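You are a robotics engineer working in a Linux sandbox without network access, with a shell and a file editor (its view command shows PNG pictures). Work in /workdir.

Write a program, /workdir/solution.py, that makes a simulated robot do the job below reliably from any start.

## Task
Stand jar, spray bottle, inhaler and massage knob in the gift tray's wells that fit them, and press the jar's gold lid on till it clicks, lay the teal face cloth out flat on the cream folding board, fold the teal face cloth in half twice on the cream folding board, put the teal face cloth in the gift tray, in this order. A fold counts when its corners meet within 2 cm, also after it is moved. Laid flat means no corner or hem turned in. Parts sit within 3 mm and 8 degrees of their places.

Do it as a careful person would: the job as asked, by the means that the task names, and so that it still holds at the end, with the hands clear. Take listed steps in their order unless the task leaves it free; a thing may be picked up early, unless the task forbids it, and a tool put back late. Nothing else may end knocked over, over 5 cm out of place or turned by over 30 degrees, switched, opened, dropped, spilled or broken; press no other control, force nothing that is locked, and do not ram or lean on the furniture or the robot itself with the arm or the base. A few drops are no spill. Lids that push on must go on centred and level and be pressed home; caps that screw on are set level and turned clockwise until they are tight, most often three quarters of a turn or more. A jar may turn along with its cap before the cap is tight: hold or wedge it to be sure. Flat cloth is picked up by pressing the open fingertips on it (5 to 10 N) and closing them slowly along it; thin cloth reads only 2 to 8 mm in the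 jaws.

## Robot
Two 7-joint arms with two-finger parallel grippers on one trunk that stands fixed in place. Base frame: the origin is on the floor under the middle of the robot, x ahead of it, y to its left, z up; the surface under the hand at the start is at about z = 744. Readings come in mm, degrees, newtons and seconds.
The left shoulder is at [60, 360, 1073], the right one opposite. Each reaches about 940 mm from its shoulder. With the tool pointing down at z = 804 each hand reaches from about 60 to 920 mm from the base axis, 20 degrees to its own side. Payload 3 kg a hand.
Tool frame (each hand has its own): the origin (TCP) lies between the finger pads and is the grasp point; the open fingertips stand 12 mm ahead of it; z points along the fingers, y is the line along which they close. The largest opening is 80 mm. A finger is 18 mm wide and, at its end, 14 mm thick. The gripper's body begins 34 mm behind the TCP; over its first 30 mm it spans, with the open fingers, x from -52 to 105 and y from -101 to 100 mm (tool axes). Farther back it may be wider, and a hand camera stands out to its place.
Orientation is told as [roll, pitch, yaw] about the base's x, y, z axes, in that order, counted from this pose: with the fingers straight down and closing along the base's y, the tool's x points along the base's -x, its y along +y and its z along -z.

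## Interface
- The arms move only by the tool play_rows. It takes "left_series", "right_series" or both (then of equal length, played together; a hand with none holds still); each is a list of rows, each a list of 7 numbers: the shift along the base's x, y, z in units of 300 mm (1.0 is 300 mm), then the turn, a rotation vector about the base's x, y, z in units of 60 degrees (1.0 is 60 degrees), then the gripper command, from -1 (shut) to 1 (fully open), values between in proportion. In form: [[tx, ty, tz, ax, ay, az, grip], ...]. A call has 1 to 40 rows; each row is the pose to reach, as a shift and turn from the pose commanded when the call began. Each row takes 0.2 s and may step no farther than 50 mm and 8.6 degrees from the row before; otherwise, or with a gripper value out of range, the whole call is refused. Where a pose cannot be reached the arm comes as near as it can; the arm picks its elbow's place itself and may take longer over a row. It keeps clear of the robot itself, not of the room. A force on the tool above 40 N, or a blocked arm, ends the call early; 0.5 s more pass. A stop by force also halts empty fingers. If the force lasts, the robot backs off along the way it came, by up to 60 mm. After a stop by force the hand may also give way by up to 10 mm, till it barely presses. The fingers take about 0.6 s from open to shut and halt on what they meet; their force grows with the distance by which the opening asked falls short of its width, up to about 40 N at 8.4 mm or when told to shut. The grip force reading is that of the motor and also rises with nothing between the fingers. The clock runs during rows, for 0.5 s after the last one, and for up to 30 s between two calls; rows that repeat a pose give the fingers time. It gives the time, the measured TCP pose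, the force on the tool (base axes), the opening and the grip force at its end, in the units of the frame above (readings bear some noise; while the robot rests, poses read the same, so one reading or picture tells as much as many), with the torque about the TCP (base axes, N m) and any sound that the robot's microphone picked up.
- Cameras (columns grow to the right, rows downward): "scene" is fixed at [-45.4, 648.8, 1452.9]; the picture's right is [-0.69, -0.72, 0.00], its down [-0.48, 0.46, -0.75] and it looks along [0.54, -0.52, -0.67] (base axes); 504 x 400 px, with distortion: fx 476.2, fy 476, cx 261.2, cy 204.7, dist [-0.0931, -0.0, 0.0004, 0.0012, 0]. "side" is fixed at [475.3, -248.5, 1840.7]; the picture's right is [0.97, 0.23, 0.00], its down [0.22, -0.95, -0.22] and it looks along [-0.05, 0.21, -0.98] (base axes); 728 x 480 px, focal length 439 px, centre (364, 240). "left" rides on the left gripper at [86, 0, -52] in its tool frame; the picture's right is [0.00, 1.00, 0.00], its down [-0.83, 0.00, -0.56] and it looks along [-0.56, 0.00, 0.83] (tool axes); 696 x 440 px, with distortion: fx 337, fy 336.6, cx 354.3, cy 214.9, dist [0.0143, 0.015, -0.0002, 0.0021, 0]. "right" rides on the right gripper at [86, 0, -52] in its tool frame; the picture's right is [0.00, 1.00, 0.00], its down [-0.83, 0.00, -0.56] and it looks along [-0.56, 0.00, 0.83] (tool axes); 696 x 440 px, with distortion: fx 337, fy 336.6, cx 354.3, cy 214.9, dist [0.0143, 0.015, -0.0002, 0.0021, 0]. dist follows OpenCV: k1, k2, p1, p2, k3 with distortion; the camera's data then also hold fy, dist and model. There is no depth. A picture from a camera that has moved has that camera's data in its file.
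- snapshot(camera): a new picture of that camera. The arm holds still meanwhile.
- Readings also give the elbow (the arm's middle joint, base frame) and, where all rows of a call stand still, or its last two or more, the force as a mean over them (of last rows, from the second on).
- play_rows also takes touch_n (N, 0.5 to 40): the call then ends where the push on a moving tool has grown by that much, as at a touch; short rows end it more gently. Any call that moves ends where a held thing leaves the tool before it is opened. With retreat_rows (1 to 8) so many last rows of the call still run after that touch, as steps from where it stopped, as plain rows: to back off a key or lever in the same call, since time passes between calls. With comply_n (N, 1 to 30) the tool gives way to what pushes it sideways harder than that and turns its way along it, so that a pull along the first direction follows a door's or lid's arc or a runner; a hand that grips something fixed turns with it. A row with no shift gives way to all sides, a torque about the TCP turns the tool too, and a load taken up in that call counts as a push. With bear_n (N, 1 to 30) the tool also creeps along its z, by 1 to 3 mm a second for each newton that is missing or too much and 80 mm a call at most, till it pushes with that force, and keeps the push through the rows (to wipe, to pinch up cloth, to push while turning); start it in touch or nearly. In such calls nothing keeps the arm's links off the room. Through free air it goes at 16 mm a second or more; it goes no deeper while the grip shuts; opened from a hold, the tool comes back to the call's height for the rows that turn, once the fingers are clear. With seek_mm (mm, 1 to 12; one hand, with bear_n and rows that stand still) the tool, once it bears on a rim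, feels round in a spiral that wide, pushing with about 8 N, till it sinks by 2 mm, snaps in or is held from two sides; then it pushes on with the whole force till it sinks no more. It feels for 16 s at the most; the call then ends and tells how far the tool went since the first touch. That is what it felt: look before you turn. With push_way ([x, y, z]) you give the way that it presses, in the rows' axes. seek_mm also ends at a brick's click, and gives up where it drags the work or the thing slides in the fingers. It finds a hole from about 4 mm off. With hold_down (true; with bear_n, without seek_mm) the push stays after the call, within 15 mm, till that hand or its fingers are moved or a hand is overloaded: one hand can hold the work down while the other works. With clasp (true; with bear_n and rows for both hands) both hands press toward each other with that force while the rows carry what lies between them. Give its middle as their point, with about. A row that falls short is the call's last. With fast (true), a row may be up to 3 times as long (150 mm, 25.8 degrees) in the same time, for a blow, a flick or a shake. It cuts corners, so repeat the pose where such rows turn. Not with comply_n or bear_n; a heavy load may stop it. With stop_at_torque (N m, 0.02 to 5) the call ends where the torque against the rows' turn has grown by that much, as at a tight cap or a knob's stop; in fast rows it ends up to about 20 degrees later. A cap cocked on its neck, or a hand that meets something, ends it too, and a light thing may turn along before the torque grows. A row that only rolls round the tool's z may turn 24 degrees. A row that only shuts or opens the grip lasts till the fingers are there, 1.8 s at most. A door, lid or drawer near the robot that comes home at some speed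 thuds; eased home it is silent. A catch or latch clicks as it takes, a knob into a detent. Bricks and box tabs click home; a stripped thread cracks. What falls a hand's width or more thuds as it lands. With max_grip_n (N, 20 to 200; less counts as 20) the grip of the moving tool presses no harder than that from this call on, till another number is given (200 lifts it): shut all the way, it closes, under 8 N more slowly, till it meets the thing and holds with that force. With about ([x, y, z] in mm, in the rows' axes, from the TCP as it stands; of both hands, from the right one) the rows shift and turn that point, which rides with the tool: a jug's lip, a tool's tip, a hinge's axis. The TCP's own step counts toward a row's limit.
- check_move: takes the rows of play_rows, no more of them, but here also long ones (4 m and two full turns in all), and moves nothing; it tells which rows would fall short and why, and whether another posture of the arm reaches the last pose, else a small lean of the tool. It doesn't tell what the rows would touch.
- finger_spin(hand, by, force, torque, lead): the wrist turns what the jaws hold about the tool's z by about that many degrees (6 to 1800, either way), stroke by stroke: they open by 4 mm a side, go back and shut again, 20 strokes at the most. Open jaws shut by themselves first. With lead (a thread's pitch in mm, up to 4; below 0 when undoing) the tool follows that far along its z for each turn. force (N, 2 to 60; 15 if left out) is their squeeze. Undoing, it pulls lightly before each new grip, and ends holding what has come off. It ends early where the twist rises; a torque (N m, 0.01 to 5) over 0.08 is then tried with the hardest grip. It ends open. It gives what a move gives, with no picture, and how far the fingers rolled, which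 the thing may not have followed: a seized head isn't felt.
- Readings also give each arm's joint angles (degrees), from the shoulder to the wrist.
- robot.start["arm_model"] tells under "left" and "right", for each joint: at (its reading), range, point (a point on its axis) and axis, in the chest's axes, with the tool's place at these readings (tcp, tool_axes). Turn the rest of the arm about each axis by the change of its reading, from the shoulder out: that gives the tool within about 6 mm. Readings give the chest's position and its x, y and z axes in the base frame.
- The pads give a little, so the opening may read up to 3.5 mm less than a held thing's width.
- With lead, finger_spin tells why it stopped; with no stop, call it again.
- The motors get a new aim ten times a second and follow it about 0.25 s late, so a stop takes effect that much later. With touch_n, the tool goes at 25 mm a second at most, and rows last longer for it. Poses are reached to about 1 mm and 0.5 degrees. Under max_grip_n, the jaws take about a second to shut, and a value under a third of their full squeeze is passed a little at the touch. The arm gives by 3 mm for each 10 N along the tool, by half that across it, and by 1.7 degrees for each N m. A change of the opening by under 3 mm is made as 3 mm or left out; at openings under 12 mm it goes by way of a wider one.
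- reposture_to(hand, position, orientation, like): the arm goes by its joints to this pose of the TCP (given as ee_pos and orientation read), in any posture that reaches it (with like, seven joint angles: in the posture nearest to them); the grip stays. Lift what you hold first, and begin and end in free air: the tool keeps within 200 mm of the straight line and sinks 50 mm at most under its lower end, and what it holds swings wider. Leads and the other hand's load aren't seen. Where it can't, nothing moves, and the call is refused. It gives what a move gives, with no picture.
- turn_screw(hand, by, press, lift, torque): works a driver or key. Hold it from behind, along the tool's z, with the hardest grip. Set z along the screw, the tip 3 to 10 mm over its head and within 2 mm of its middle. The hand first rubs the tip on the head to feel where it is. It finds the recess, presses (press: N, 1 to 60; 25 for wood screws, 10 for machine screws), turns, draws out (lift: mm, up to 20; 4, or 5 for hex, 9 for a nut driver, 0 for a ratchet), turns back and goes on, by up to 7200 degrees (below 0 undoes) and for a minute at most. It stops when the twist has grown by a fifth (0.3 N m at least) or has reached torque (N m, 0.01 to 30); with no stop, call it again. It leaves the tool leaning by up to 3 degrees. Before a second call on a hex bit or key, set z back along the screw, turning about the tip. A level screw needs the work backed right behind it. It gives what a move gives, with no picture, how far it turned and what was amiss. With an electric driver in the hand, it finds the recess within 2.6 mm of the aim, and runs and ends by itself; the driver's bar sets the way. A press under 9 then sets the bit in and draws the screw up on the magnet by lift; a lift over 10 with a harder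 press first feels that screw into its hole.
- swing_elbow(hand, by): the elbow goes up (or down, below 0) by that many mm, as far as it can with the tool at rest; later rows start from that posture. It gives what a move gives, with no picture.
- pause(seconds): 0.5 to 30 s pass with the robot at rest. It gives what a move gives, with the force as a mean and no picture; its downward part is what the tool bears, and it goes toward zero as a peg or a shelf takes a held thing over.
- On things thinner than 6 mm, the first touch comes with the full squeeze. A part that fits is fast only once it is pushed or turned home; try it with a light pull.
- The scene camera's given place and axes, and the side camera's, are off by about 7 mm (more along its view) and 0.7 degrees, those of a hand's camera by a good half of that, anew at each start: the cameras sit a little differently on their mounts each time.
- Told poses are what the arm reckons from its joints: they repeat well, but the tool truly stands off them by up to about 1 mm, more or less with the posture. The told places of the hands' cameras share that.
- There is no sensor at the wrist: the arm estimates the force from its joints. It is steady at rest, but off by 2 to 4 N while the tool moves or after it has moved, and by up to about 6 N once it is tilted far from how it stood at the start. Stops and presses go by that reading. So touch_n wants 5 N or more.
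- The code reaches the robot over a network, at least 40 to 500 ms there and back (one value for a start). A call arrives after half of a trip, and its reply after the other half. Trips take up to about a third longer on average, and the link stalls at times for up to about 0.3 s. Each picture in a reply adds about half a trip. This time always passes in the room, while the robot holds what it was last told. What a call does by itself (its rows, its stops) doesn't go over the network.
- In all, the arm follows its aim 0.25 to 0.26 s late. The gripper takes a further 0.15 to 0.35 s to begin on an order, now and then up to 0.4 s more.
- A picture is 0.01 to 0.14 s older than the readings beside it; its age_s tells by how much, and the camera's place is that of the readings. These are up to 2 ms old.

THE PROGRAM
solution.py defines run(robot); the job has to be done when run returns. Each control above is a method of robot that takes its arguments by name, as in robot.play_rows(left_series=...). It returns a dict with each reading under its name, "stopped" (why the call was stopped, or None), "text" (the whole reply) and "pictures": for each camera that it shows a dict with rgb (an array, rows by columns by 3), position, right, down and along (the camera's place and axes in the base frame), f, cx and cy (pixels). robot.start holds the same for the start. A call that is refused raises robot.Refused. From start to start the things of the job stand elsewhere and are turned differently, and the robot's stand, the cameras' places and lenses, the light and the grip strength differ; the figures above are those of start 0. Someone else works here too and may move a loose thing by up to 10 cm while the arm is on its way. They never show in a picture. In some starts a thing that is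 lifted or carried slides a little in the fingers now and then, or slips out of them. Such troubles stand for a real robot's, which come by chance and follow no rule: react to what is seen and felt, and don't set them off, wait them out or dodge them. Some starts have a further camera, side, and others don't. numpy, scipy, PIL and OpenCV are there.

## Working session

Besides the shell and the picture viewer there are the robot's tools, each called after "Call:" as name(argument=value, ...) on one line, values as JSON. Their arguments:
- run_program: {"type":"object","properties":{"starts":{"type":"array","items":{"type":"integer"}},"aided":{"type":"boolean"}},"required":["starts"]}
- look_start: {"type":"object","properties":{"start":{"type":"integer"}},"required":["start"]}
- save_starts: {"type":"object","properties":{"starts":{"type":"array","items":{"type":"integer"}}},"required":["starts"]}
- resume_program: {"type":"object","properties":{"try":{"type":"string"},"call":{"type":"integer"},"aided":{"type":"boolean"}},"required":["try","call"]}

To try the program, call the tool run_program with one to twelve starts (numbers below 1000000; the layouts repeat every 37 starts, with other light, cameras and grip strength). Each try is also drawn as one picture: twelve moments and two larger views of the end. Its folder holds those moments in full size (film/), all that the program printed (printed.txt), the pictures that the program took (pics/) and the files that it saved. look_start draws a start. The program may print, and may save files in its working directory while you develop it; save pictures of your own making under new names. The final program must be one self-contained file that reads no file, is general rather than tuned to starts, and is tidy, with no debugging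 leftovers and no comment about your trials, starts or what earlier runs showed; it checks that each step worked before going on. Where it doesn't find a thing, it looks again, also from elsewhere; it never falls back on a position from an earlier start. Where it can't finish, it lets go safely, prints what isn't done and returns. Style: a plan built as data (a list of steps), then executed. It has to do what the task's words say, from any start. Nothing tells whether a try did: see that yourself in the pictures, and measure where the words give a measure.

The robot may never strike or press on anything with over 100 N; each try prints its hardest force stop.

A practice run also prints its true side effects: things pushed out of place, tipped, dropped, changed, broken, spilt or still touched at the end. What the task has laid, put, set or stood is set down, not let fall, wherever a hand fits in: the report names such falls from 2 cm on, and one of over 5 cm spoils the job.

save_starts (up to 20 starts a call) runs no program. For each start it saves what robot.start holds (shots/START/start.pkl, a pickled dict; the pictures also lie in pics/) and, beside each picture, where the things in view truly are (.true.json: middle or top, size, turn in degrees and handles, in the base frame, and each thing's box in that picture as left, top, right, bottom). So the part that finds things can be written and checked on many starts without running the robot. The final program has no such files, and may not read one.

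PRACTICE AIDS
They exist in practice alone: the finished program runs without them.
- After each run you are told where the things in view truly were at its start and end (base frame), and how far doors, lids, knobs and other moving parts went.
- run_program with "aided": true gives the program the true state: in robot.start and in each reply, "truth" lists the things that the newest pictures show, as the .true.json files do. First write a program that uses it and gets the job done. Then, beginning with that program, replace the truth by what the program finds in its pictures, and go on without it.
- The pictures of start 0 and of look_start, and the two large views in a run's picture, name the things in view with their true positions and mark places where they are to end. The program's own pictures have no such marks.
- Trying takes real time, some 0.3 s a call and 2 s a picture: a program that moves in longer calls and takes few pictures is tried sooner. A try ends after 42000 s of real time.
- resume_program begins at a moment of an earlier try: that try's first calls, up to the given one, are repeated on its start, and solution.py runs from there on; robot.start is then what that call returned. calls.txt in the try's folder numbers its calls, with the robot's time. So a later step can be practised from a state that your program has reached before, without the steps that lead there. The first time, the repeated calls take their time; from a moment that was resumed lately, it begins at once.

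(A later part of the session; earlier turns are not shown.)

```bash
cd /workdir; cat src/40_arms.py src/50_room.py
```

```text
# ---------------------------------------------------------------- the arms

FELL_SHORT = "the arm fell short"


def box_points(x, y, z, step=12.0):
    """Points on the surface of a box."""
    grid = np.stack(np.meshgrid(*[np.linspace(a, b, math.ceil((b - a) / step) + 1) for a, b in (x, y, z)], indexing="ij"), -1)
    inner = np.zeros(grid.shape[:3], bool)
    inner[1:-1, 1:-1, 1:-1] = True
    return grid[~inner]


HAND_BODY = np.vstack([box_points((-20, 20), (-101, 101), (-74, -34), 14), box_points((-52, -28), (-16, 16), (-90, -43)),
                       box_points((68, 108), (-16, 16), (-76, -36), 14), box_points((20, 68), (-6, 6), (-80, -62)),
                       box_points((-22, 22), (-101, 101), (-100, -99), 25),
                       *(at_height(52 * ring(12), z) for z in (-110, -150, -200))])


def hand_points(opening):
    """Points on the hand, in its tool frame."""
    finger = np.array([[x, opening / 2 + share * thickness, z] for x in (-9.5, 0, 9.5) for share in (0, 0.5, 1)
                       for z, thickness in ((FINGERTIP, 14), (4, 14), (-6, 16), (-16, 20), (-26, 25))])
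    return np.vstack([finger, finger * (1, -1, 1), HAND_BODY])


def bearing(hand, xy):
    return heading(np.asarray(xy)[:2] - SHOULDER[hand][:2])


def stretch(hand, pose):
    """How far the wrist lies from the shoulder."""
    arm = pose.p - WRIST_BACK * pose.R[:, 2] - SHOULDER[hand]
    along = arm @ pose.R[:, 2]
    return math.hypot(along, np.linalg.norm(arm - along * pose.R[:, 2]) - WRIST_OFFSET)


def wrist_bend(hand, pose):
    """How far the tool points below the line of the forearm, with the elbow up, and how far aside."""
    ahead = direction(bearing(hand, pose.p))
    lean = math.atan2(pose.R[:2, 2] @ ahead, -pose.R[2, 2])
    out = dist(pose.p[:2], SHOULDER[hand][:2]) - WRIST_BACK * math.sin(lean) - WRIST_OFFSET * math.cos(lean)
    up = pose.p[2] - SHOULDER[hand][2] - WRIST_BACK * pose.R[2, 2] - WRIST_OFFSET * math.sin(lean)
    length = math.hypot(out, up)
    corner = math.acos(np.clip((FOREARM ** 2 + length ** 2 - UPPER_ARM ** 2) / (2 * FOREARM * length), -1, 1))
    return math.degrees(math.atan2(up, out) - corner - lean) + 78, math.degrees(math.asin(pose.R[:2, 2] @ across(ahead)))


def reach_left(hand, pose):
    """How well the arm reaches this pose: above 0 it does."""
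    length, (bend, aside) = stretch(hand, pose), wrist_bend(hand, pose)
    twist = (angles_of(pose.R)[0] - bearing(hand, pose.p)) * SIDE[hand]
    return min(710 - length, length - 200, 115 - twist, twist + 190, 2 * (bend + max(28, abs(aside) - 12)), 2 * (170 - bend))


def hands_apart(poses, opening):
    """The gap between the two hands at these poses."""
    left, right = (poses[hand].p + hand_points(opening) @ poses[hand].R.T for hand in HANDS)
    return cKDTree(left).query(right)[0].min()


class Arms:
    """Moves and pictures of the robot, in absolute poses. Openings are in mm."""

    def __init__(self, robot):
        self.robot, self.reading = robot, robot.start
        self.opening = {hand: 80.0 for hand in HANDS}
        self.cameras = {}
        self.sounds = []

    def pose(self, hand):
        roll, pitch, yaw = self.reading[hand + "_orientation"]
        return Pose(np.array(self.reading[hand + "_ee_pos"], float), tool(yaw, pitch, roll))

    def width(self, hand):
        return self.reading[hand + "_width"]

    def force(self, hand):
        return np.array(self.reading[hand + "_ft_force"], float)

    def look(self, hand):
        view = View(self.robot.snapshot(camera=hand)["pictures"][hand], self.pose(hand), self.width(hand))
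        return self.cameras[hand].adopt(view) if hand in self.cameras else view

    def rows(self, hand, track):
        start = self.pose(hand)
        return [[*((pose.p - start.p) / 300).tolist(),
                 *(Rotation.from_matrix(pose.R @ start.R.T).as_rotvec(degrees=True) / 60).tolist(),
                 float(np.clip(opening / 40 - 1, -1, 1))] for pose, opening in track]

    def play(self, tracks, **options):
        """Play, for each hand, a list of (pose, opening). Returns why it was stopped, or None."""
        count = max(map(len, tracks.values()))
        tracks = {hand: track + track[-1:] * (count - len(track)) for hand, track in tracks.items()}
        done = 0
        while done < count:
            end = min(done + 40, count)
            for hand, track in tracks.items():
                end = next((i for i in range(done + 1, end) if turn_between(self.pose(hand), track[i][0]) > 160), end)
            self.reading = self.robot.play_rows(
                **{hand + "_series": self.rows(hand, track[done:end]) for hand, track in tracks.items()}, **options)
            self.opening.update({hand: track[end - 1][1] for hand, track in tracks.items()})
            self.sounds.append(self.reading.get("heard"))
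            if self.reading["stopped"]:
                return self.reading["stopped"]
            for hand, track in tracks.items():
                here, aim, ahead = self.pose(hand), track[end - 1][0], track[min(end, count - 1)][0]
                short = any(key.startswith(hand + " hand out of reach") for key in self.reading)
                if short and (dist(here.p, aim.p) > 3 or turn_between(here, aim) > 2):
                    return FELL_SHORT
                if end < count and (dist(here.p, ahead.p) > 49 or turn_between(here, ahead) > 8.5):
                    return FELL_SHORT
            done = end
        return None

    def move(self, paths, opening=None, step=42.0, ease=True, **options):
        """Move each hand through its list of poses, all hands in step. Returns why it was stopped, or None."""
        paths = {hand: [self.pose(hand), *path] for hand, path in paths.items()}
        count = max(map(len, paths.values()))
        paths = {hand: path + path[-1:] * (count - len(path)) for hand, path in paths.items()}
        lengths = np.max([[max(dist(a.p, b.p) / step, turn_between(a, b) / 7.0, 1e-4) for a, b in zip(path, path[1:])]
                          for path in paths.values()], 0)
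        marks = np.concatenate([[0], lengths.cumsum()])
        halts = [0] + [i for i in range(1, count - 1) if ease and any(
            unit(path[i].p - path[i - 1].p) @ unit(path[i + 1].p - path[i].p) < 0.5 for path in paths.values())] + [count - 1]
        times = []
        for a, b in zip(marks[halts], marks[halts[1:]]):
            paces = np.array([0.5, *[1.0] * max(math.ceil(b - a - 0.9), 0), 0.4]) if ease and b - a > 0.5 \
                else np.ones(math.ceil(b - a))
            times += list(a + (b - a) * paces.cumsum() / paces.sum())
        places = np.interp(times, marks, np.arange(count))
        legs = np.minimum(places.astype(int), count - 2)
        return self.play({hand: [(between(path[i], path[i + 1], place - i), self.opening[hand] if opening is None else opening)
                                 for i, place in zip(legs, places)] for hand, path in paths.items()}, **options)

    def go(self, hand, *path, **options):
        return self.move({hand: path}, **options)

    def grip(self, hand, opening):
        self.play({hand: [(self.pose(hand), opening)]})

    def press(self, hand, force, rows, **options):
        """Bear straight down with this force."""
        return self.play({hand: [(self.pose(hand), self.opening[hand])] * rows}, bear_n=force, push_way=[0, 0, -1], **options)


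# ---------------------------------------------------------------- what is where, and how to keep clear of it

Block = namedtuple("Block", "x y half_x half_y yaw rounding top soft", defaults=(False,))
Grasp = namedtuple("Grasp", "cost hand lean yaw")

LEANS = (0, 10, 18, 25, 32, 40)
RIGHTING_LEANS = (-58, -50, 22)
YAWS = range(-170, 171, 10)
GRIP_SLACK = 16.0       # the jaws open this much wider than what they are to take
CLOTH_BITE = 40.0       # their opening for a pinch of cloth
BITE_BEYOND = 4.0       # there the outer finger stands this far beyond the edge
BITE_ROLL = 4.0         # and lower than the inner one by this angle


def gaps(points, blocks):
    """For each point and block: the distance beside it, and the height above it."""
    x, y, half_x, half_y, yaw, rounding, top, _ = np.array(blocks, np.float32).T
    points = points.astype(np.float32)
    dx, dy = points[:, :1] - x, points[:, 1:2] - y
    c, s = np.cos(np.radians(yaw)), np.sin(np.radians(yaw))
    u, v = np.abs(dx * c + dy * s) - half_x, np.abs(dy * c - dx * s) - half_y
    return np.hypot(np.maximum(u, 0), np.maximum(v, 0)) + np.minimum(np.maximum(u, v), 0) - rounding, points[:, 2:] - top


def tip_depth(lean):
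    """How far the fingertips of a leaning hand reach below its TCP."""
    return FINGERTIP * math.cos(math.radians(lean)) + 9 * abs(math.sin(math.radians(lean)))


def grasp_pose(thing, stance, lean, yaw):
    """The hand around a thing; if that lies, `yaw` only tells which way round."""
    if stands(stance):
        return Pose(stance.p + (thing.grip_height - FINGERTIP + tip_depth(lean)) * UP, tool(yaw, -lean))
    middle = stance.p + min(thing.grip_height, thing.height - 6) * stance.R[:, 2]
    lowest = stance.p[2] - thing.profile[1, 0] + 3 + tip_depth(lean)
    return Pose(at_height(middle, max(middle[2], lowest)), tool(yaw + wrap(heading(stance.R[:, 2]) - yaw, 180), -lean))


def lean_for(held):
    """The lean of the hand at which a held thing is upright."""
    return math.degrees(math.atan2(-held.R[0, 2], -held.R[2, 2]))


def holding_pose(held, yaw, base):
    """The hand that holds a thing upright with its foot at `base`."""
    R = tool(yaw, -lean_for(held))
    return Pose(base - R @ held.p, R)


class Room:
    """The places of the board, the tray, the things and the cloth, as last seen."""

    def __init__(self, board):
        self.board = board
        self.low, self.high = board + TABLE_LOW, board + TABLE_HIGH
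        self.wall = board[0] + WALL_X
        self.tray = None
        self.stances = {}
        self.cloth = []
        self.failures = []

    def floor_at(self, xy):
        """The height of the surface there, or None off the table."""
        xy = np.asarray(xy)[:2]
        if (xy < self.low - 12).any() or (xy > self.high + 12).any():
            return None
        if self.tray and (np.abs(self.tray.local(xy)) < TRAY_HALF).all():
            return INSERT_Z if self.tray.local(xy)[1] > INSERT_FROM else TRAY_FLOOR_Z
        return BOARD_Z if (np.abs(xy - self.board) < BOARD_HALF).all() else TABLE_Z

    def blocks(self, without=()):
        found = [Block(*(self.low + self.high) / 2, *(self.high - self.low) / 2, 0, 0, TABLE_Z),
                 Block(*self.board, BOARD_HALF, BOARD_HALF, 0, 0, BOARD_Z)]
        for low, high, top in KEEP_OUT:
            found.append(Block(*(self.board + np.add(low, high) / 2), *np.subtract(high, low) / 2, 0, 0, top))
        if self.tray:
            (x, y), wall = TRAY_HALF, TRAY_WALL / 2
            parts = [((0, 0), (x, y), TRAY_FLOOR_Z), ((0, (y + INSERT_FROM) / 2), (x, (y - INSERT_FROM) / 2), INSERT_Z)]
            for side in (-1, 1):
                parts += [((side * (x - wall), 0), (wall, y), RIM_Z), ((0, side * (y - wall)), (x, wall), RIM_Z)]
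            found += [Block(*self.tray.point(middle), *half, self.tray.yaw, 0, top) for middle, half, top in parts]
        for thing, stance in self.stances.items():
            if thing not in without:
                found += thing.blocks(stance)
        return found + self.cloth

    def crowding(self, hand, pose, opening, blocks):
        """What speaks against this pose of the hand; infinite where it is out of reach or touches something."""
        points = pose.p + hand_points(opening) @ pose.R.T
        reach, wall = reach_left(hand, pose), self.wall - points[:, 0].max()
        if reach < 0 or wall < 5:
            return math.inf
        beside, above = gaps(points[points[:, 2] < pose.p[2] + 130], blocks)
        clear = np.maximum(beside, above).min(0)
        soft = np.array([block.soft for block in blocks])
        if (clear[~soft] < 2.5).any():
            return math.inf
        return float((np.maximum(12 - clear[~soft], 0) ** 2).sum() + 4 * max(5 - clear[soft].min(initial=5), 0)
                     + max(15 - wall, 0) ** 2 + 0.2 * max(20 - reach, 0) ** 2)

    def near(self, point, without=()):
        return [block for block in self.blocks(without) if gaps(point[None], [block])[0] < 220]

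    def grasps(self, hand, thing, stance, without=()):
        """For each lean that works, the best way to hold the thing."""
        blocks, best = self.near(stance.p, (thing, *without)), {}
        ways = itertools.product(LEANS, YAWS) if stands(stance) else \
            [(lean, wrap(heading(stance.R[:, 2]) + 180 * (lean > 0))) for lean in RIGHTING_LEANS]
        for lean, yaw in ways:
            cost = self.crowding(hand, grasp_pose(thing, stance, lean, yaw), thing.grip_width + GRIP_SLACK, blocks)
            cost += 0.5 * abs(lean) + 0.05 * abs(yaw - bearing(hand, stance.p))
            cost += sum(80 for place, other in self.failures if other.hand == hand and dist(place, stance.p) < 10
                        and abs(other.lean - lean) < 5 and abs(other.yaw - yaw) < 25)
            if cost < (best[lean].cost if lean in best else math.inf):
                best[lean] = Grasp(cost, hand, lean, yaw)
        return best

    def putting(self, hand, thing, held, base, without=()):
        """The best way to stand a held thing at `base`; its cost is infinite if there is none."""
        blocks = self.near(base, without)
        return min(Grasp(self.crowding(hand, holding_pose(held, yaw, base), thing.grip_width + GRIP_SLACK, blocks)
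                         + 0.05 * abs(yaw - bearing(hand, base)), hand, lean_for(held), yaw) for yaw in YAWS)

    def transfers(self, thing, stance, goal, without=()):
        """The ways for one hand to stand the thing at `goal`: (cost, taking, putting), the best first."""
        found = []
        for hand in HANDS:
            for take in self.grasps(hand, thing, stance).values():
                held = relative(grasp_pose(thing, stance, take.lean, take.yaw), stance)
                put = self.putting(hand, thing, held, goal, (thing, *without))
                if put.cost < math.inf:
                    found.append((take.cost + put.cost + 0.5 * abs(put.lean), take, put))
        return sorted(found)

    def reaching(self, hand, point, yaw):
        """The hand at this point, leaning toward it or back no more than it has to: (cost, pose)."""
        axis, blocks = at_height(across(direction(bearing(hand, point))), 0), self.near(point)
        poses = [(lean, Pose(point, turn(axis, -lean) @ tool(yaw))) for lean in (0, 8, 16, 22, 28, 35, -12, -25)]
        return min(((self.crowding(hand, pose, CLOTH_BITE, blocks) + abs(lean), pose) for lean, pose in poses), key=first)

    def pinching(self, hand, pinch, bite):
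        """The ways to set the open fingertips on the cloth, one on each side of its edge: (cost, yaw, pose)."""
        middle = pinch.edge + (bite / 2 - BITE_BEYOND) * pinch.inward
        floor = self.floor_at(middle) or TABLE_Z
        blocks, found = self.near(at_height(middle, floor)), []
        for yaw, lean in itertools.product((wrap(heading(pinch.inward) + 90), wrap(heading(pinch.inward) - 90)), (0, 12, -12, 22, -22)):
            R = turn(at_height(across(pinch.inward), 0), -BITE_ROLL) @ tool(yaw, -lean)
            pose = Pose(at_height(middle, floor + tip_depth(lean) + 4), R)
            found.append((self.crowding(hand, shifted(pose, 10 * UP), bite, blocks) + 2 * abs(lean), yaw, pose))
        return sorted((option for option in found if option[0] < math.inf), key=first)

    def free_spots(self, thing):
        """Places on the board with room for a hand, those that both hands reach best first."""
        spots = [at_height(self.board + offset, BOARD_Z) for offset in itertools.product((-130, -40, 50), (-120, 0, 120))]
        spots = [s for s in spots if all(dist(s[:2], stance.p[:2]) > 80 for t, stance in self.stances.items() if t is not thing)]
        return sorted(spots, key=lambda s: max(dist(s, SHOULDER[hand]) for hand in HANDS))

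    def path(self, hand, start, goal, opening, load=None, without=(), margin=14.0):
        """Poses from `start` to `goal`: up, across as low as things allow, and down. `load` is points in the tool frame."""
        count = max(math.ceil(dist(start.p[:2], goal.p[:2]) / 15), math.ceil(turn_between(start, goal) / 5), 1)
        shape = hand_points(opening) if load is None else np.vstack([hand_points(opening), load])
        blocks, poses = self.blocks(without), []
        for k in range(count + 1):
            pose = between(start, goal, k / count)
            if 0 < k < count:
                pose = shifted(pose, -max(stretch(hand, pose) - 703, 0) * at_height(direction(bearing(hand, pose.p)), 0))
                pose = shifted(pose, (-max((pose.p + shape @ pose.R.T)[:, 0].max() - self.wall + 10, 0), 0, 0))
            beside, above = gaps(pose.p + shape @ pose.R.T, blocks)
            poses.append(shifted(pose, max(margin - above[beside < margin + 4].min(initial=margin), 0) * UP))
        heights = ndimage.maximum_filter1d([pose.p[2] for pose in poses], 5)
        steps = np.arange(count + 1)
        heights = (heights - 12.0 * np.abs(steps[:, None] - steps)).max(1)
        poses = [Pose(at_height(pose.p, z), pose.R) for pose, z in zip(poses, heights)]
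        path = [start]
        for pose in poses + [goal]:
            if dist(pose.p, path[-1].p) > 0.5 or turn_between(pose, path[-1]) > 0.2:
                path.append(pose)
        return path[1:] or [goal]

    def viewpoint(self, hand, target, height, yaw=0.0):
        """A pose from which the hand's camera, that high above it, sees the target well."""
        options = []
        for pitch, slant, swing in itertools.product((22, 12, 2, -8, -18), (0, 10, 20, 30, 40), (0, 0.5, 1)):
            toward = yaw + swing * (bearing(hand, target) - yaw)
            R = tool(toward, pitch)
            camera = at_height(target[:2] - height * math.tan(math.radians(slant)) * direction(toward), target[2] + height)
            pose = Pose(camera - R @ CAMERA_SPOT, R)
            if reach_left(hand, pose) > 5 and (pose.p + hand_points(80) @ R.T)[:, 0].max() < self.wall - 20:
                options.append((slant + 2 * abs(slant - (CAMERA_TILT - pitch - 6)) + 0.2 * abs(toward - yaw), pose))
        return min(options, key=first, default=(0, None))[1]
```

```bash
cd /workdir; cat src/60_job.py src/65_rigid.py
```

```text
# ---------------------------------------------------------------- looking round and getting about

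PARK = {"left": Pose(np.array([330.0, 560.0, 1100.0]), tool()), "right": Pose(np.array([330.0, -480.0, 1100.0]), tool())}
SURVEYS = (((480, 400), (480, -100)), ((420, 250), (420, -200)), ((560, 520), (560, 60)))
SURVEY_Z = 1130.0


class Worker:
    """The robot at its workplace."""

    def __init__(self, robot):
        self.arms = Arms(robot)
        self.room = None
        self.placed = set()
        self.load = None

    def park(self, hand):
        if dist(self.arms.pose(hand).p, PARK[hand].p) > 30:
            self.follow(hand, PARK[hand], 80.0)

    def follow(self, hand, goal, opening, load=None, without=(), step=42.0):
        """Go to the goal by a free path. Returns why the move was stopped, or None."""
        arms = self.arms
        for _ in range(2):
            start = arms.pose(hand)
            path = self.room.path(hand, start, goal, max(opening, arms.width(hand)), load, without)
            if opening > arms.opening[hand] and path[0].p[2] > start.p[2] + 5:      # the jaws open once they are clear
                arms.go(hand, path.pop(0), step=step)
            stop = arms.go(hand, *path or [goal], opening=opening, step=step)
            if stop != FELL_SHORT:
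                break
        return stop

    def travel(self, hand, goal, opening=80.0, **options):
        self.park(OTHER[hand])
        return self.follow(hand, goal, opening, **options)

    def view_of(self, target, height, hands=HANDS, yaw=0.0):
        """A picture of the target by the first of these hands that gets there."""
        for hand in hands:
            pose = self.room.viewpoint(hand, target, height, yaw)
            if pose is not None:
                self.travel(hand, pose)
                return self.arms.look(hand)
        raise Trouble("no hand gets a view of the place")

    def nearest_hands(self, xy):
        return sorted(HANDS, key=lambda hand: dist(xy[:2], SHOULDER[hand][:2]))

    def survey(self):
        """Find the board, calibrate the hands' cameras on it, and find the tray and the things."""
        arms, views, middle = self.arms, {hand: [] for hand in HANDS}, None
        for places in SURVEYS:
            arms.move({hand: [Pose(at_height(xy, SURVEY_Z), tool(0, 12))] for hand, xy in zip(HANDS, places)}, opening=80.0)
            for hand in HANDS:
                views[hand].append(arms.look(hand))
            middle = find_board(views["left"] + views["right"])
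            if middle is not None:
                break
        else:
            raise Trouble("the folding board was not found")
        self.room = Room(middle)
        for hand, side in (("right", 1), ("left", -1)):
            for count, (height, yaw) in enumerate(((330, 0), (270, 55), (300, 25), (250, -30), (360, 10))):
                views[hand].append(self.view_of(at_height(middle, BOARD_Z), height, [hand], side * yaw))
                if count and (camera := Camera(views[hand], middle)).fits:
                    break
            else:
                raise Trouble(f"the {hand} hand's camera could not be calibrated")
            arms.cameras[hand] = camera
        self.room = Room(np.mean([camera.board for camera in arms.cameras.values()], 0))
        for hand in ("right", "left"):
            for view in views[hand]:
                arms.cameras[hand].adopt(view)
                if self.room.tray is None:
                    self.note_tray(view)
                self.note_things(view)
        if self.room.tray is None:
            self.search(self.note_tray, (0, -330), "gift tray")
        view = self.view_of(at_height(self.room.board + (-70, 340), TABLE_Z), 400)
        self.note_things(view)
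        self.note_cloth(view)
        for thing in THINGS:
            if thing not in self.room.stances:
                self.search_thing(thing)
        return True

    def search(self, note, near, name):
        """Look over the table, beginning at that place, till `note` reports success with a picture."""
        spots = sorted(itertools.product((-90, 90), (-330, -110, 110, 350)), key=lambda spot: dist(spot, near))
        for yaw, spot in itertools.product((0, 40), [near, *spots]):
            target = at_height(self.room.board + spot, TABLE_Z)
            found = note(self.view_of(target, 300, self.nearest_hands(target), yaw))
            if found:
                return found
        raise Trouble(f"the {name} was not found")

    def search_thing(self, thing):
        last = self.room.stances.pop(thing, None)
        near = (0, 330) if last is None else np.clip(last.p[:2] - self.room.board, (-140, -400), (140, 430))
        self.search(lambda view: self.note_thing(view, thing, lying=True), near, thing.name)

    def note_things(self, view):
        for thing in THINGS:
            if thing not in self.placed and not (self.load and self.load.thing is thing):
                self.note_thing(view, thing)

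    def note_thing(self, view, thing, lying=False):
        """Update a loose thing's place from a picture. Returns whether that shows it."""
        room, fingers = self.room, view.hidden.copy()
        last = room.stances.get(thing)
        stance = find_standing(view, thing, room.floor_at) if last is None or stands(last) else None
        if stance is None and last is not None:
            for other, place in room.stances.items():
                if other is not thing:
                    other.shadow(view, place, view.hidden)
            stance = (confirm(view, thing, last, SLIDING if stands(last) else SWIVELLING) or (0, None))[1]
            view.hidden = fingers
        if stance is None and lying:
            stance = find_lying(view, thing, room.floor_at)
        if stance is not None:
            room.stances[thing] = stance
        return stance is not None

    def note_cloth(self, view):
        """The cloth in a picture, or None; the hands will keep clear of it."""
        cloth = sight_cloth(view, self.room.low - 90, self.room.high + 30)
        if cloth:
            self.room.cloth = cloth.blocks()
        return cloth

    def note_tray(self, view, well=None):
        """Update the tray's place from a picture, exactly at the given empty well. Returns whether that worked."""
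        room, fingers = self.room, view.hidden.copy()
        taken = [thing for thing in self.placed if thing.name in WELLS]
        empty = sorted(set(WELLS) - {thing.name for thing in taken}, key=lambda name: (name != well, -WELLS[name][2]))

        def refine(tray):
            view.hidden = fingers.copy()
            for thing in taken:
                thing.shadow(view, upright(tray.well(thing.name)), view.hidden)
            return fit_wells(view, tray, empty) if empty else tray

        tray = refine(room.tray) if room.tray and well else None
        if tray is None:
            view.hidden = fingers.copy()
            rough = sight_tray(view, room.low, room.high)
            tray = rough and refine(rough)
        view.hidden = fingers
        if tray is not None:
            room.tray = tray
            room.stances.update({thing: upright(self.place_of(thing)) for thing in self.placed})
        return tray is not None

    def place_of(self, thing):
        """Where the thing's foot is to end."""
        return self.room.tray.well(JAR.name) + LID_SEAT * UP if thing is LID else self.room.tray.well(thing.name)


# ---------------------------------------------------------------- packing the round things

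TRIES = 12
LID_SEAT = 30.0         # the shut lid's rim above the jar's foot

Load = namedtuple("Load", "hand thing held")        # `held` is the thing's stance in the tool frame


class Packer(Worker):
    """Brings the round things to their places, by way of the board where one hand cannot do it alone."""

    def pack(self, thing):
        for _ in range(TRIES):
            moved, spot, grasp = self.next_transfer(thing)
            if not self.take(moved, grasp):
                continue
            if spot is None and (self.put_lid_on() if thing is LID else self.put_in_well()):
                return True
            if self.load:
                self.set_down(spot)
        raise Trouble(f"the {thing.name} did not get to its place")

    def next_transfer(self, thing):
        """What to move next for this thing's sake: (which thing, spot on the board or None for its place, grasp)."""
        room = self.room
        here, goal, without = room.stances[thing], self.place_of(thing), (JAR,) if thing is LID else ()
        options = [(cost, None, take) for cost, take, _ in room.transfers(thing, here, goal, without)[:1] if stands(here)]
        staged = any(dist(here.p, spot) < 15 for spot in room.free_spots(thing))
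        if not (options and (staged or options[0][0] < 70)):
            for spot in room.free_spots(thing):
                there = room.transfers(thing, here, spot) if dist(here.p, spot) > 15 or not stands(here) else []
                onward = there and room.transfers(thing, upright(spot), goal, without)
                if onward:
                    options.append((there[0][0] + onward[0][0] + 40, spot, there[0][1]))
                    if there[0][2].cost + onward[0][1].cost < 60:
                        break
        _, spot, take = min(options, key=first, default=(0, None, None))
        if take and take.cost < 100:
            return thing, spot, take
        neighbours = [t for t in room.stances if t is not thing and t not in self.placed and dist(room.stances[t].p, here.p) < 170]
        for other in sorted(neighbours, key=lambda t: dist(room.stances[t].p, here.p)):
            eased = min((g.cost for hand in HANDS for g in room.grasps(hand, thing, here, (other,)).values()), default=math.inf)
            if take is None or eased < take.cost - 50:
                for aside in reversed(room.free_spots(other)):
                    for _, taking, putting in room.transfers(other, room.stances[other], aside)[:1]:
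                        if dist(aside, here.p) > 170 and putting.cost < 60:
                            return other, aside, taking
        if take is None:
            raise Trouble(f"no hand finds room to move the {thing.name}")
        return thing, spot, take

    def take(self, thing, grasp):
        """Grip the thing. Returns whether it is in the hand."""
        arms, room, hand, opening = self.arms, self.room, grasp.hand, thing.grip_width + GRIP_SLACK
        expected = room.stances[thing]
        rise = (thing.height - thing.grip_height if stands(expected) else thing.radius) + FINGERTIP + 5
        stop = self.travel(hand, shifted(grasp_pose(thing, expected, grasp.lean, grasp.yaw), (rise + 25) * UP), opening)
        view = arms.look(hand)
        self.note_things(view)
        if not self.note_thing(view, thing):
            room.failures.append((expected.p, grasp))
            self.search_thing(thing)
            return False
        stance = room.stances[thing]
        if dist(stance.p, expected.p) > 8:
            return False
        pose = grasp_pose(thing, stance, grasp.lean, grasp.yaw)
        if not (stop or arms.go(hand, shifted(pose, rise * UP)) or arms.go(hand, pose, touch_n=9)):
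            arms.grip(hand, 0.0)
            if -5 < arms.width(hand) - thing.grip_width < 7:
                view = arms.look(hand)
                stance = fit_outline(view, thing, stance, SLIDING if stands(stance) else SWIVELLING, (4.0, 2.0))[0]
                self.load = Load(hand, thing, relative(view.hand, stance))
                del room.stances[thing]
                return True
            arms.grip(hand, opening)
        room.failures.append((stance.p, grasp))
        arms.go(hand, shifted(arms.pose(hand), (rise + 25) * UP))
        return False

    def load_stance(self):
        return absolute(self.arms.pose(self.load.hand), self.load.held)

    def carry(self, base, height, without=()):
        """Bring the load upright to that height over `base` and look at it. Returns the picture, or None."""
        arms, (hand, thing, _) = self.arms, self.load
        for _ in range(3):
            held, width = self.load.held, arms.width(hand)
            put = self.room.putting(hand, thing, held, base, without)
            if put.cost == math.inf:
                return None
            stop = self.travel(hand, holding_pose(held, put.yaw, base + height * UP), 0.0, load=thing.hull(held), step=32.0)
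            if arms.width(hand) < 3 or abs(arms.width(hand) - width) > 2 and arms.force(hand)[2] > 5:
                self.lose_load()
                return None
            view = arms.look(hand)
            slid = self.check_hold(view)
            if stop:
                return None
            if not slid:
                thing.shadow(view, self.load_stance(), view.hidden)
                return view
        return None

    def check_hold(self, view):
        """Measure how the load sits in the fingers. Returns whether it has slid."""
        hand, thing, held = self.load
        x, y, z = view.hand.R.T
        ways = np.array([[*x, 0, 0, 0], [*y * 0.3, 0, 0, 0], [*z, 0, 0, 0], [0, 0, 0, *y * 0.0175]])
        share_before = fit_outline(view, thing, self.load_stance(), ways[:2] * 0.1, (2.0,))[1]
        fits = [fit_outline(view, thing, absolute(view.hand, Pose(turn((0, 1, 0), tilt) @ held.p + (0, 0, drop), turn((0, 1, 0), tilt) @ held.R)),
                            ways) for drop, tilt in ((0, 0), (8, 0), (16, 0), (4, -12), (4, 12))]
        stance, share = max(fits, key=lambda fit: fit[1])
        now = relative(view.hand, stance)
        log('inhand', thing.name, held.p, now.p, round(lean_for(now) - lean_for(held), 1), round(share_before, 2), round(share, 2)) #DBG
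        slid = share > max(share_before + 0.1, 0.55) and (dist(now.p, held.p) > 3 or turn_between(now, held) > 4.5)
        if slid:
            self.load = Load(hand, thing, now)
        return slid

    def let_go(self):
        """Open the jaws a little and rise clear of the load."""
        arms, (hand, thing, held) = self.arms, self.load
        self.room.stances[thing], self.load = self.load_stance(), None
        arms.grip(hand, thing.grip_width + 12)
        arms.go(hand, shifted(arms.pose(hand), (thing.height - thing.grip_height + FINGERTIP + 30) * UP))

    def lose_load(self):
        thing = self.load.thing
        self.let_go()
        self.search_thing(thing)

    def lower(self, base, beyond):
        """Bring the load's foot to just over `base`, and on down till it touches."""
        arms, (hand, _, held) = self.arms, self.load
        yaw = angles_of(arms.pose(hand).R)[0]
        heights = [h for h in (20, 5) if h < self.load_stance().p[2] - base[2] or h == 5]
        if arms.go(hand, *(holding_pose(held, yaw, base + h * UP) for h in heights)) is None:
            arms.go(hand, holding_pose(held, yaw, base - beyond * UP), touch_n=6)

    def set_down(self, spot=None):
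        """Stand the load on the board: on that spot, else on the first that will do."""
        thing = self.load.thing
        for base in ([] if spot is None else [spot]) + self.room.free_spots(thing):
            if self.carry(base, 25):
                self.lower(base, 10)
                self.let_go()
                self.room.stances[thing] = upright(base)
            if self.load is None:
                return
        raise Trouble(f"the {thing.name} could not be set down")

    def find_tray_again(self, thing):
        """Look from higher up for a tray that is no longer where it was."""
        hand, middle = self.load.hand, at_height(self.room.tray.middle, RIM_Z)
        self.follow(hand, self.room.viewpoint(hand, middle, 300) or PARK[hand], 0.0, load=thing.hull(self.load.held), step=32.0)
        view = self.arms.look(hand)
        thing.shadow(view, self.load_stance(), view.hidden)
        return self.note_tray(view)

    def over_place(self, height, aim, without=()):
        """Carry the load over its place, which `aim` measures in a picture. Returns that place, or None."""
        thing = self.load.thing
        for _ in range(3):
            expected = self.place_of(thing)
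            view = self.carry(expected, height, without)
            if view is None:
                return None
            place = aim(view)
            if place is not None and dist(place, expected) < 8:
                return place
            if place is None and not self.find_tray_again(thing):
                return None
        return None

    def put_in_well(self):
        hand, thing, _ = self.load
        well = self.over_place(70, lambda view: self.place_of(thing) if self.note_tray(view, thing.name) else None)
        if well is None:
            return False
        self.lower(at_height(well, INSERT_Z), INSERT_Z - well[2] + 4)
        log('depth', self.load_stance().p - well) #DBG
        if self.load_stance().p[2] > well[2] + 4 and self.arms.width(hand) > 3:
            self.arms.press(hand, 10, 3, seek_mm=4)
            log('seek', self.load_stance().p - well) #DBG
            if self.load_stance().p[2] > well[2] + 10 and not self.check_hold(self.arms.look(hand)):
                return False
        self.let_go()
        return self.accept(hand, thing)

    def put_lid_on(self):
        arms, hand = self.arms, self.load.hand

        def on_jar(view):
            jar, share = fit_outline(view, JAR, self.room.stances[JAR], SLIDING, lowest=INSERT_Z + 2)
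            log('jar', jar.p - self.room.stances[JAR].p, share) #DBG
            return jar.p + LID_SEAT * UP if share > 0.6 else None

        seat = self.over_place(60, on_jar, (JAR,))
        if seat is None:
            return False
        arms.sounds.clear()
        self.lower(seat + (JAR.height - LID_SEAT) * UP, 14)
        arms.press(hand, 12, 6)
        log('lid', self.load_stance().p - seat) #DBG
        if self.load_stance().p[2] > seat[2] + 4.5 and "snap" not in arms.sounds:
            return False
        R, lean = arms.pose(hand).R, lean_for(self.load.held)
        self.let_go()
        pad = np.array([9 * np.clip(lean / 5, -1, 1), 0, FINGERTIP])
        on_top = Pose(seat + LID.height * UP - R @ pad, R)
        if "snap" not in arms.sounds:
            arms.go(hand, shifted(on_top, 25 * UP), shifted(on_top, 7 * UP), opening=0.0)
            arms.go(hand, shifted(on_top, -3 * UP), touch_n=8)
            arms.press(hand, 30, 8)
            if "snap" not in arms.sounds:
                arms.go(hand, shifted(arms.pose(hand), -9 * UP), step=1.5, ease=False)
            arms.go(hand, shifted(on_top, 50 * UP))
        if "snap" not in arms.sounds:
            print("No click was heard from the lid.")
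        return self.accept(hand, LID)

    def sits_home(self, view, thing):
        place = self.place_of(thing)
        for other, stance in self.room.stances.items():
            if other is not thing and dist(stance.p[:2], view.place[:2]) < dist(place[:2], view.place[:2]) - 5:
                other.shadow(view, stance, view.hidden)
        stance, share = fit_outline(view, thing, upright(place), SLIDING, lowest=INSERT_Z + 2)
        log('home', thing.name, stance.p - place, round(share, 2)) #DBG
        return share > 0.55 and dist(stance.p, place) < 4.5

    def accept(self, hand, thing):
        """Check by looking that the thing is at its place; if not, find out where it is."""
        home = self.sits_home(self.arms.look(hand), thing)
        if not home:
            view = self.view_of(self.place_of(thing), 240, [hand])
            self.placed.add(thing)
            self.note_tray(view)
            home = self.sits_home(view, thing)
        if home:
            self.placed.add(thing)
            self.room.stances[thing] = upright(self.place_of(thing))
        else:
            self.placed.discard(thing)
            self.search_thing(thing)
        return home
```

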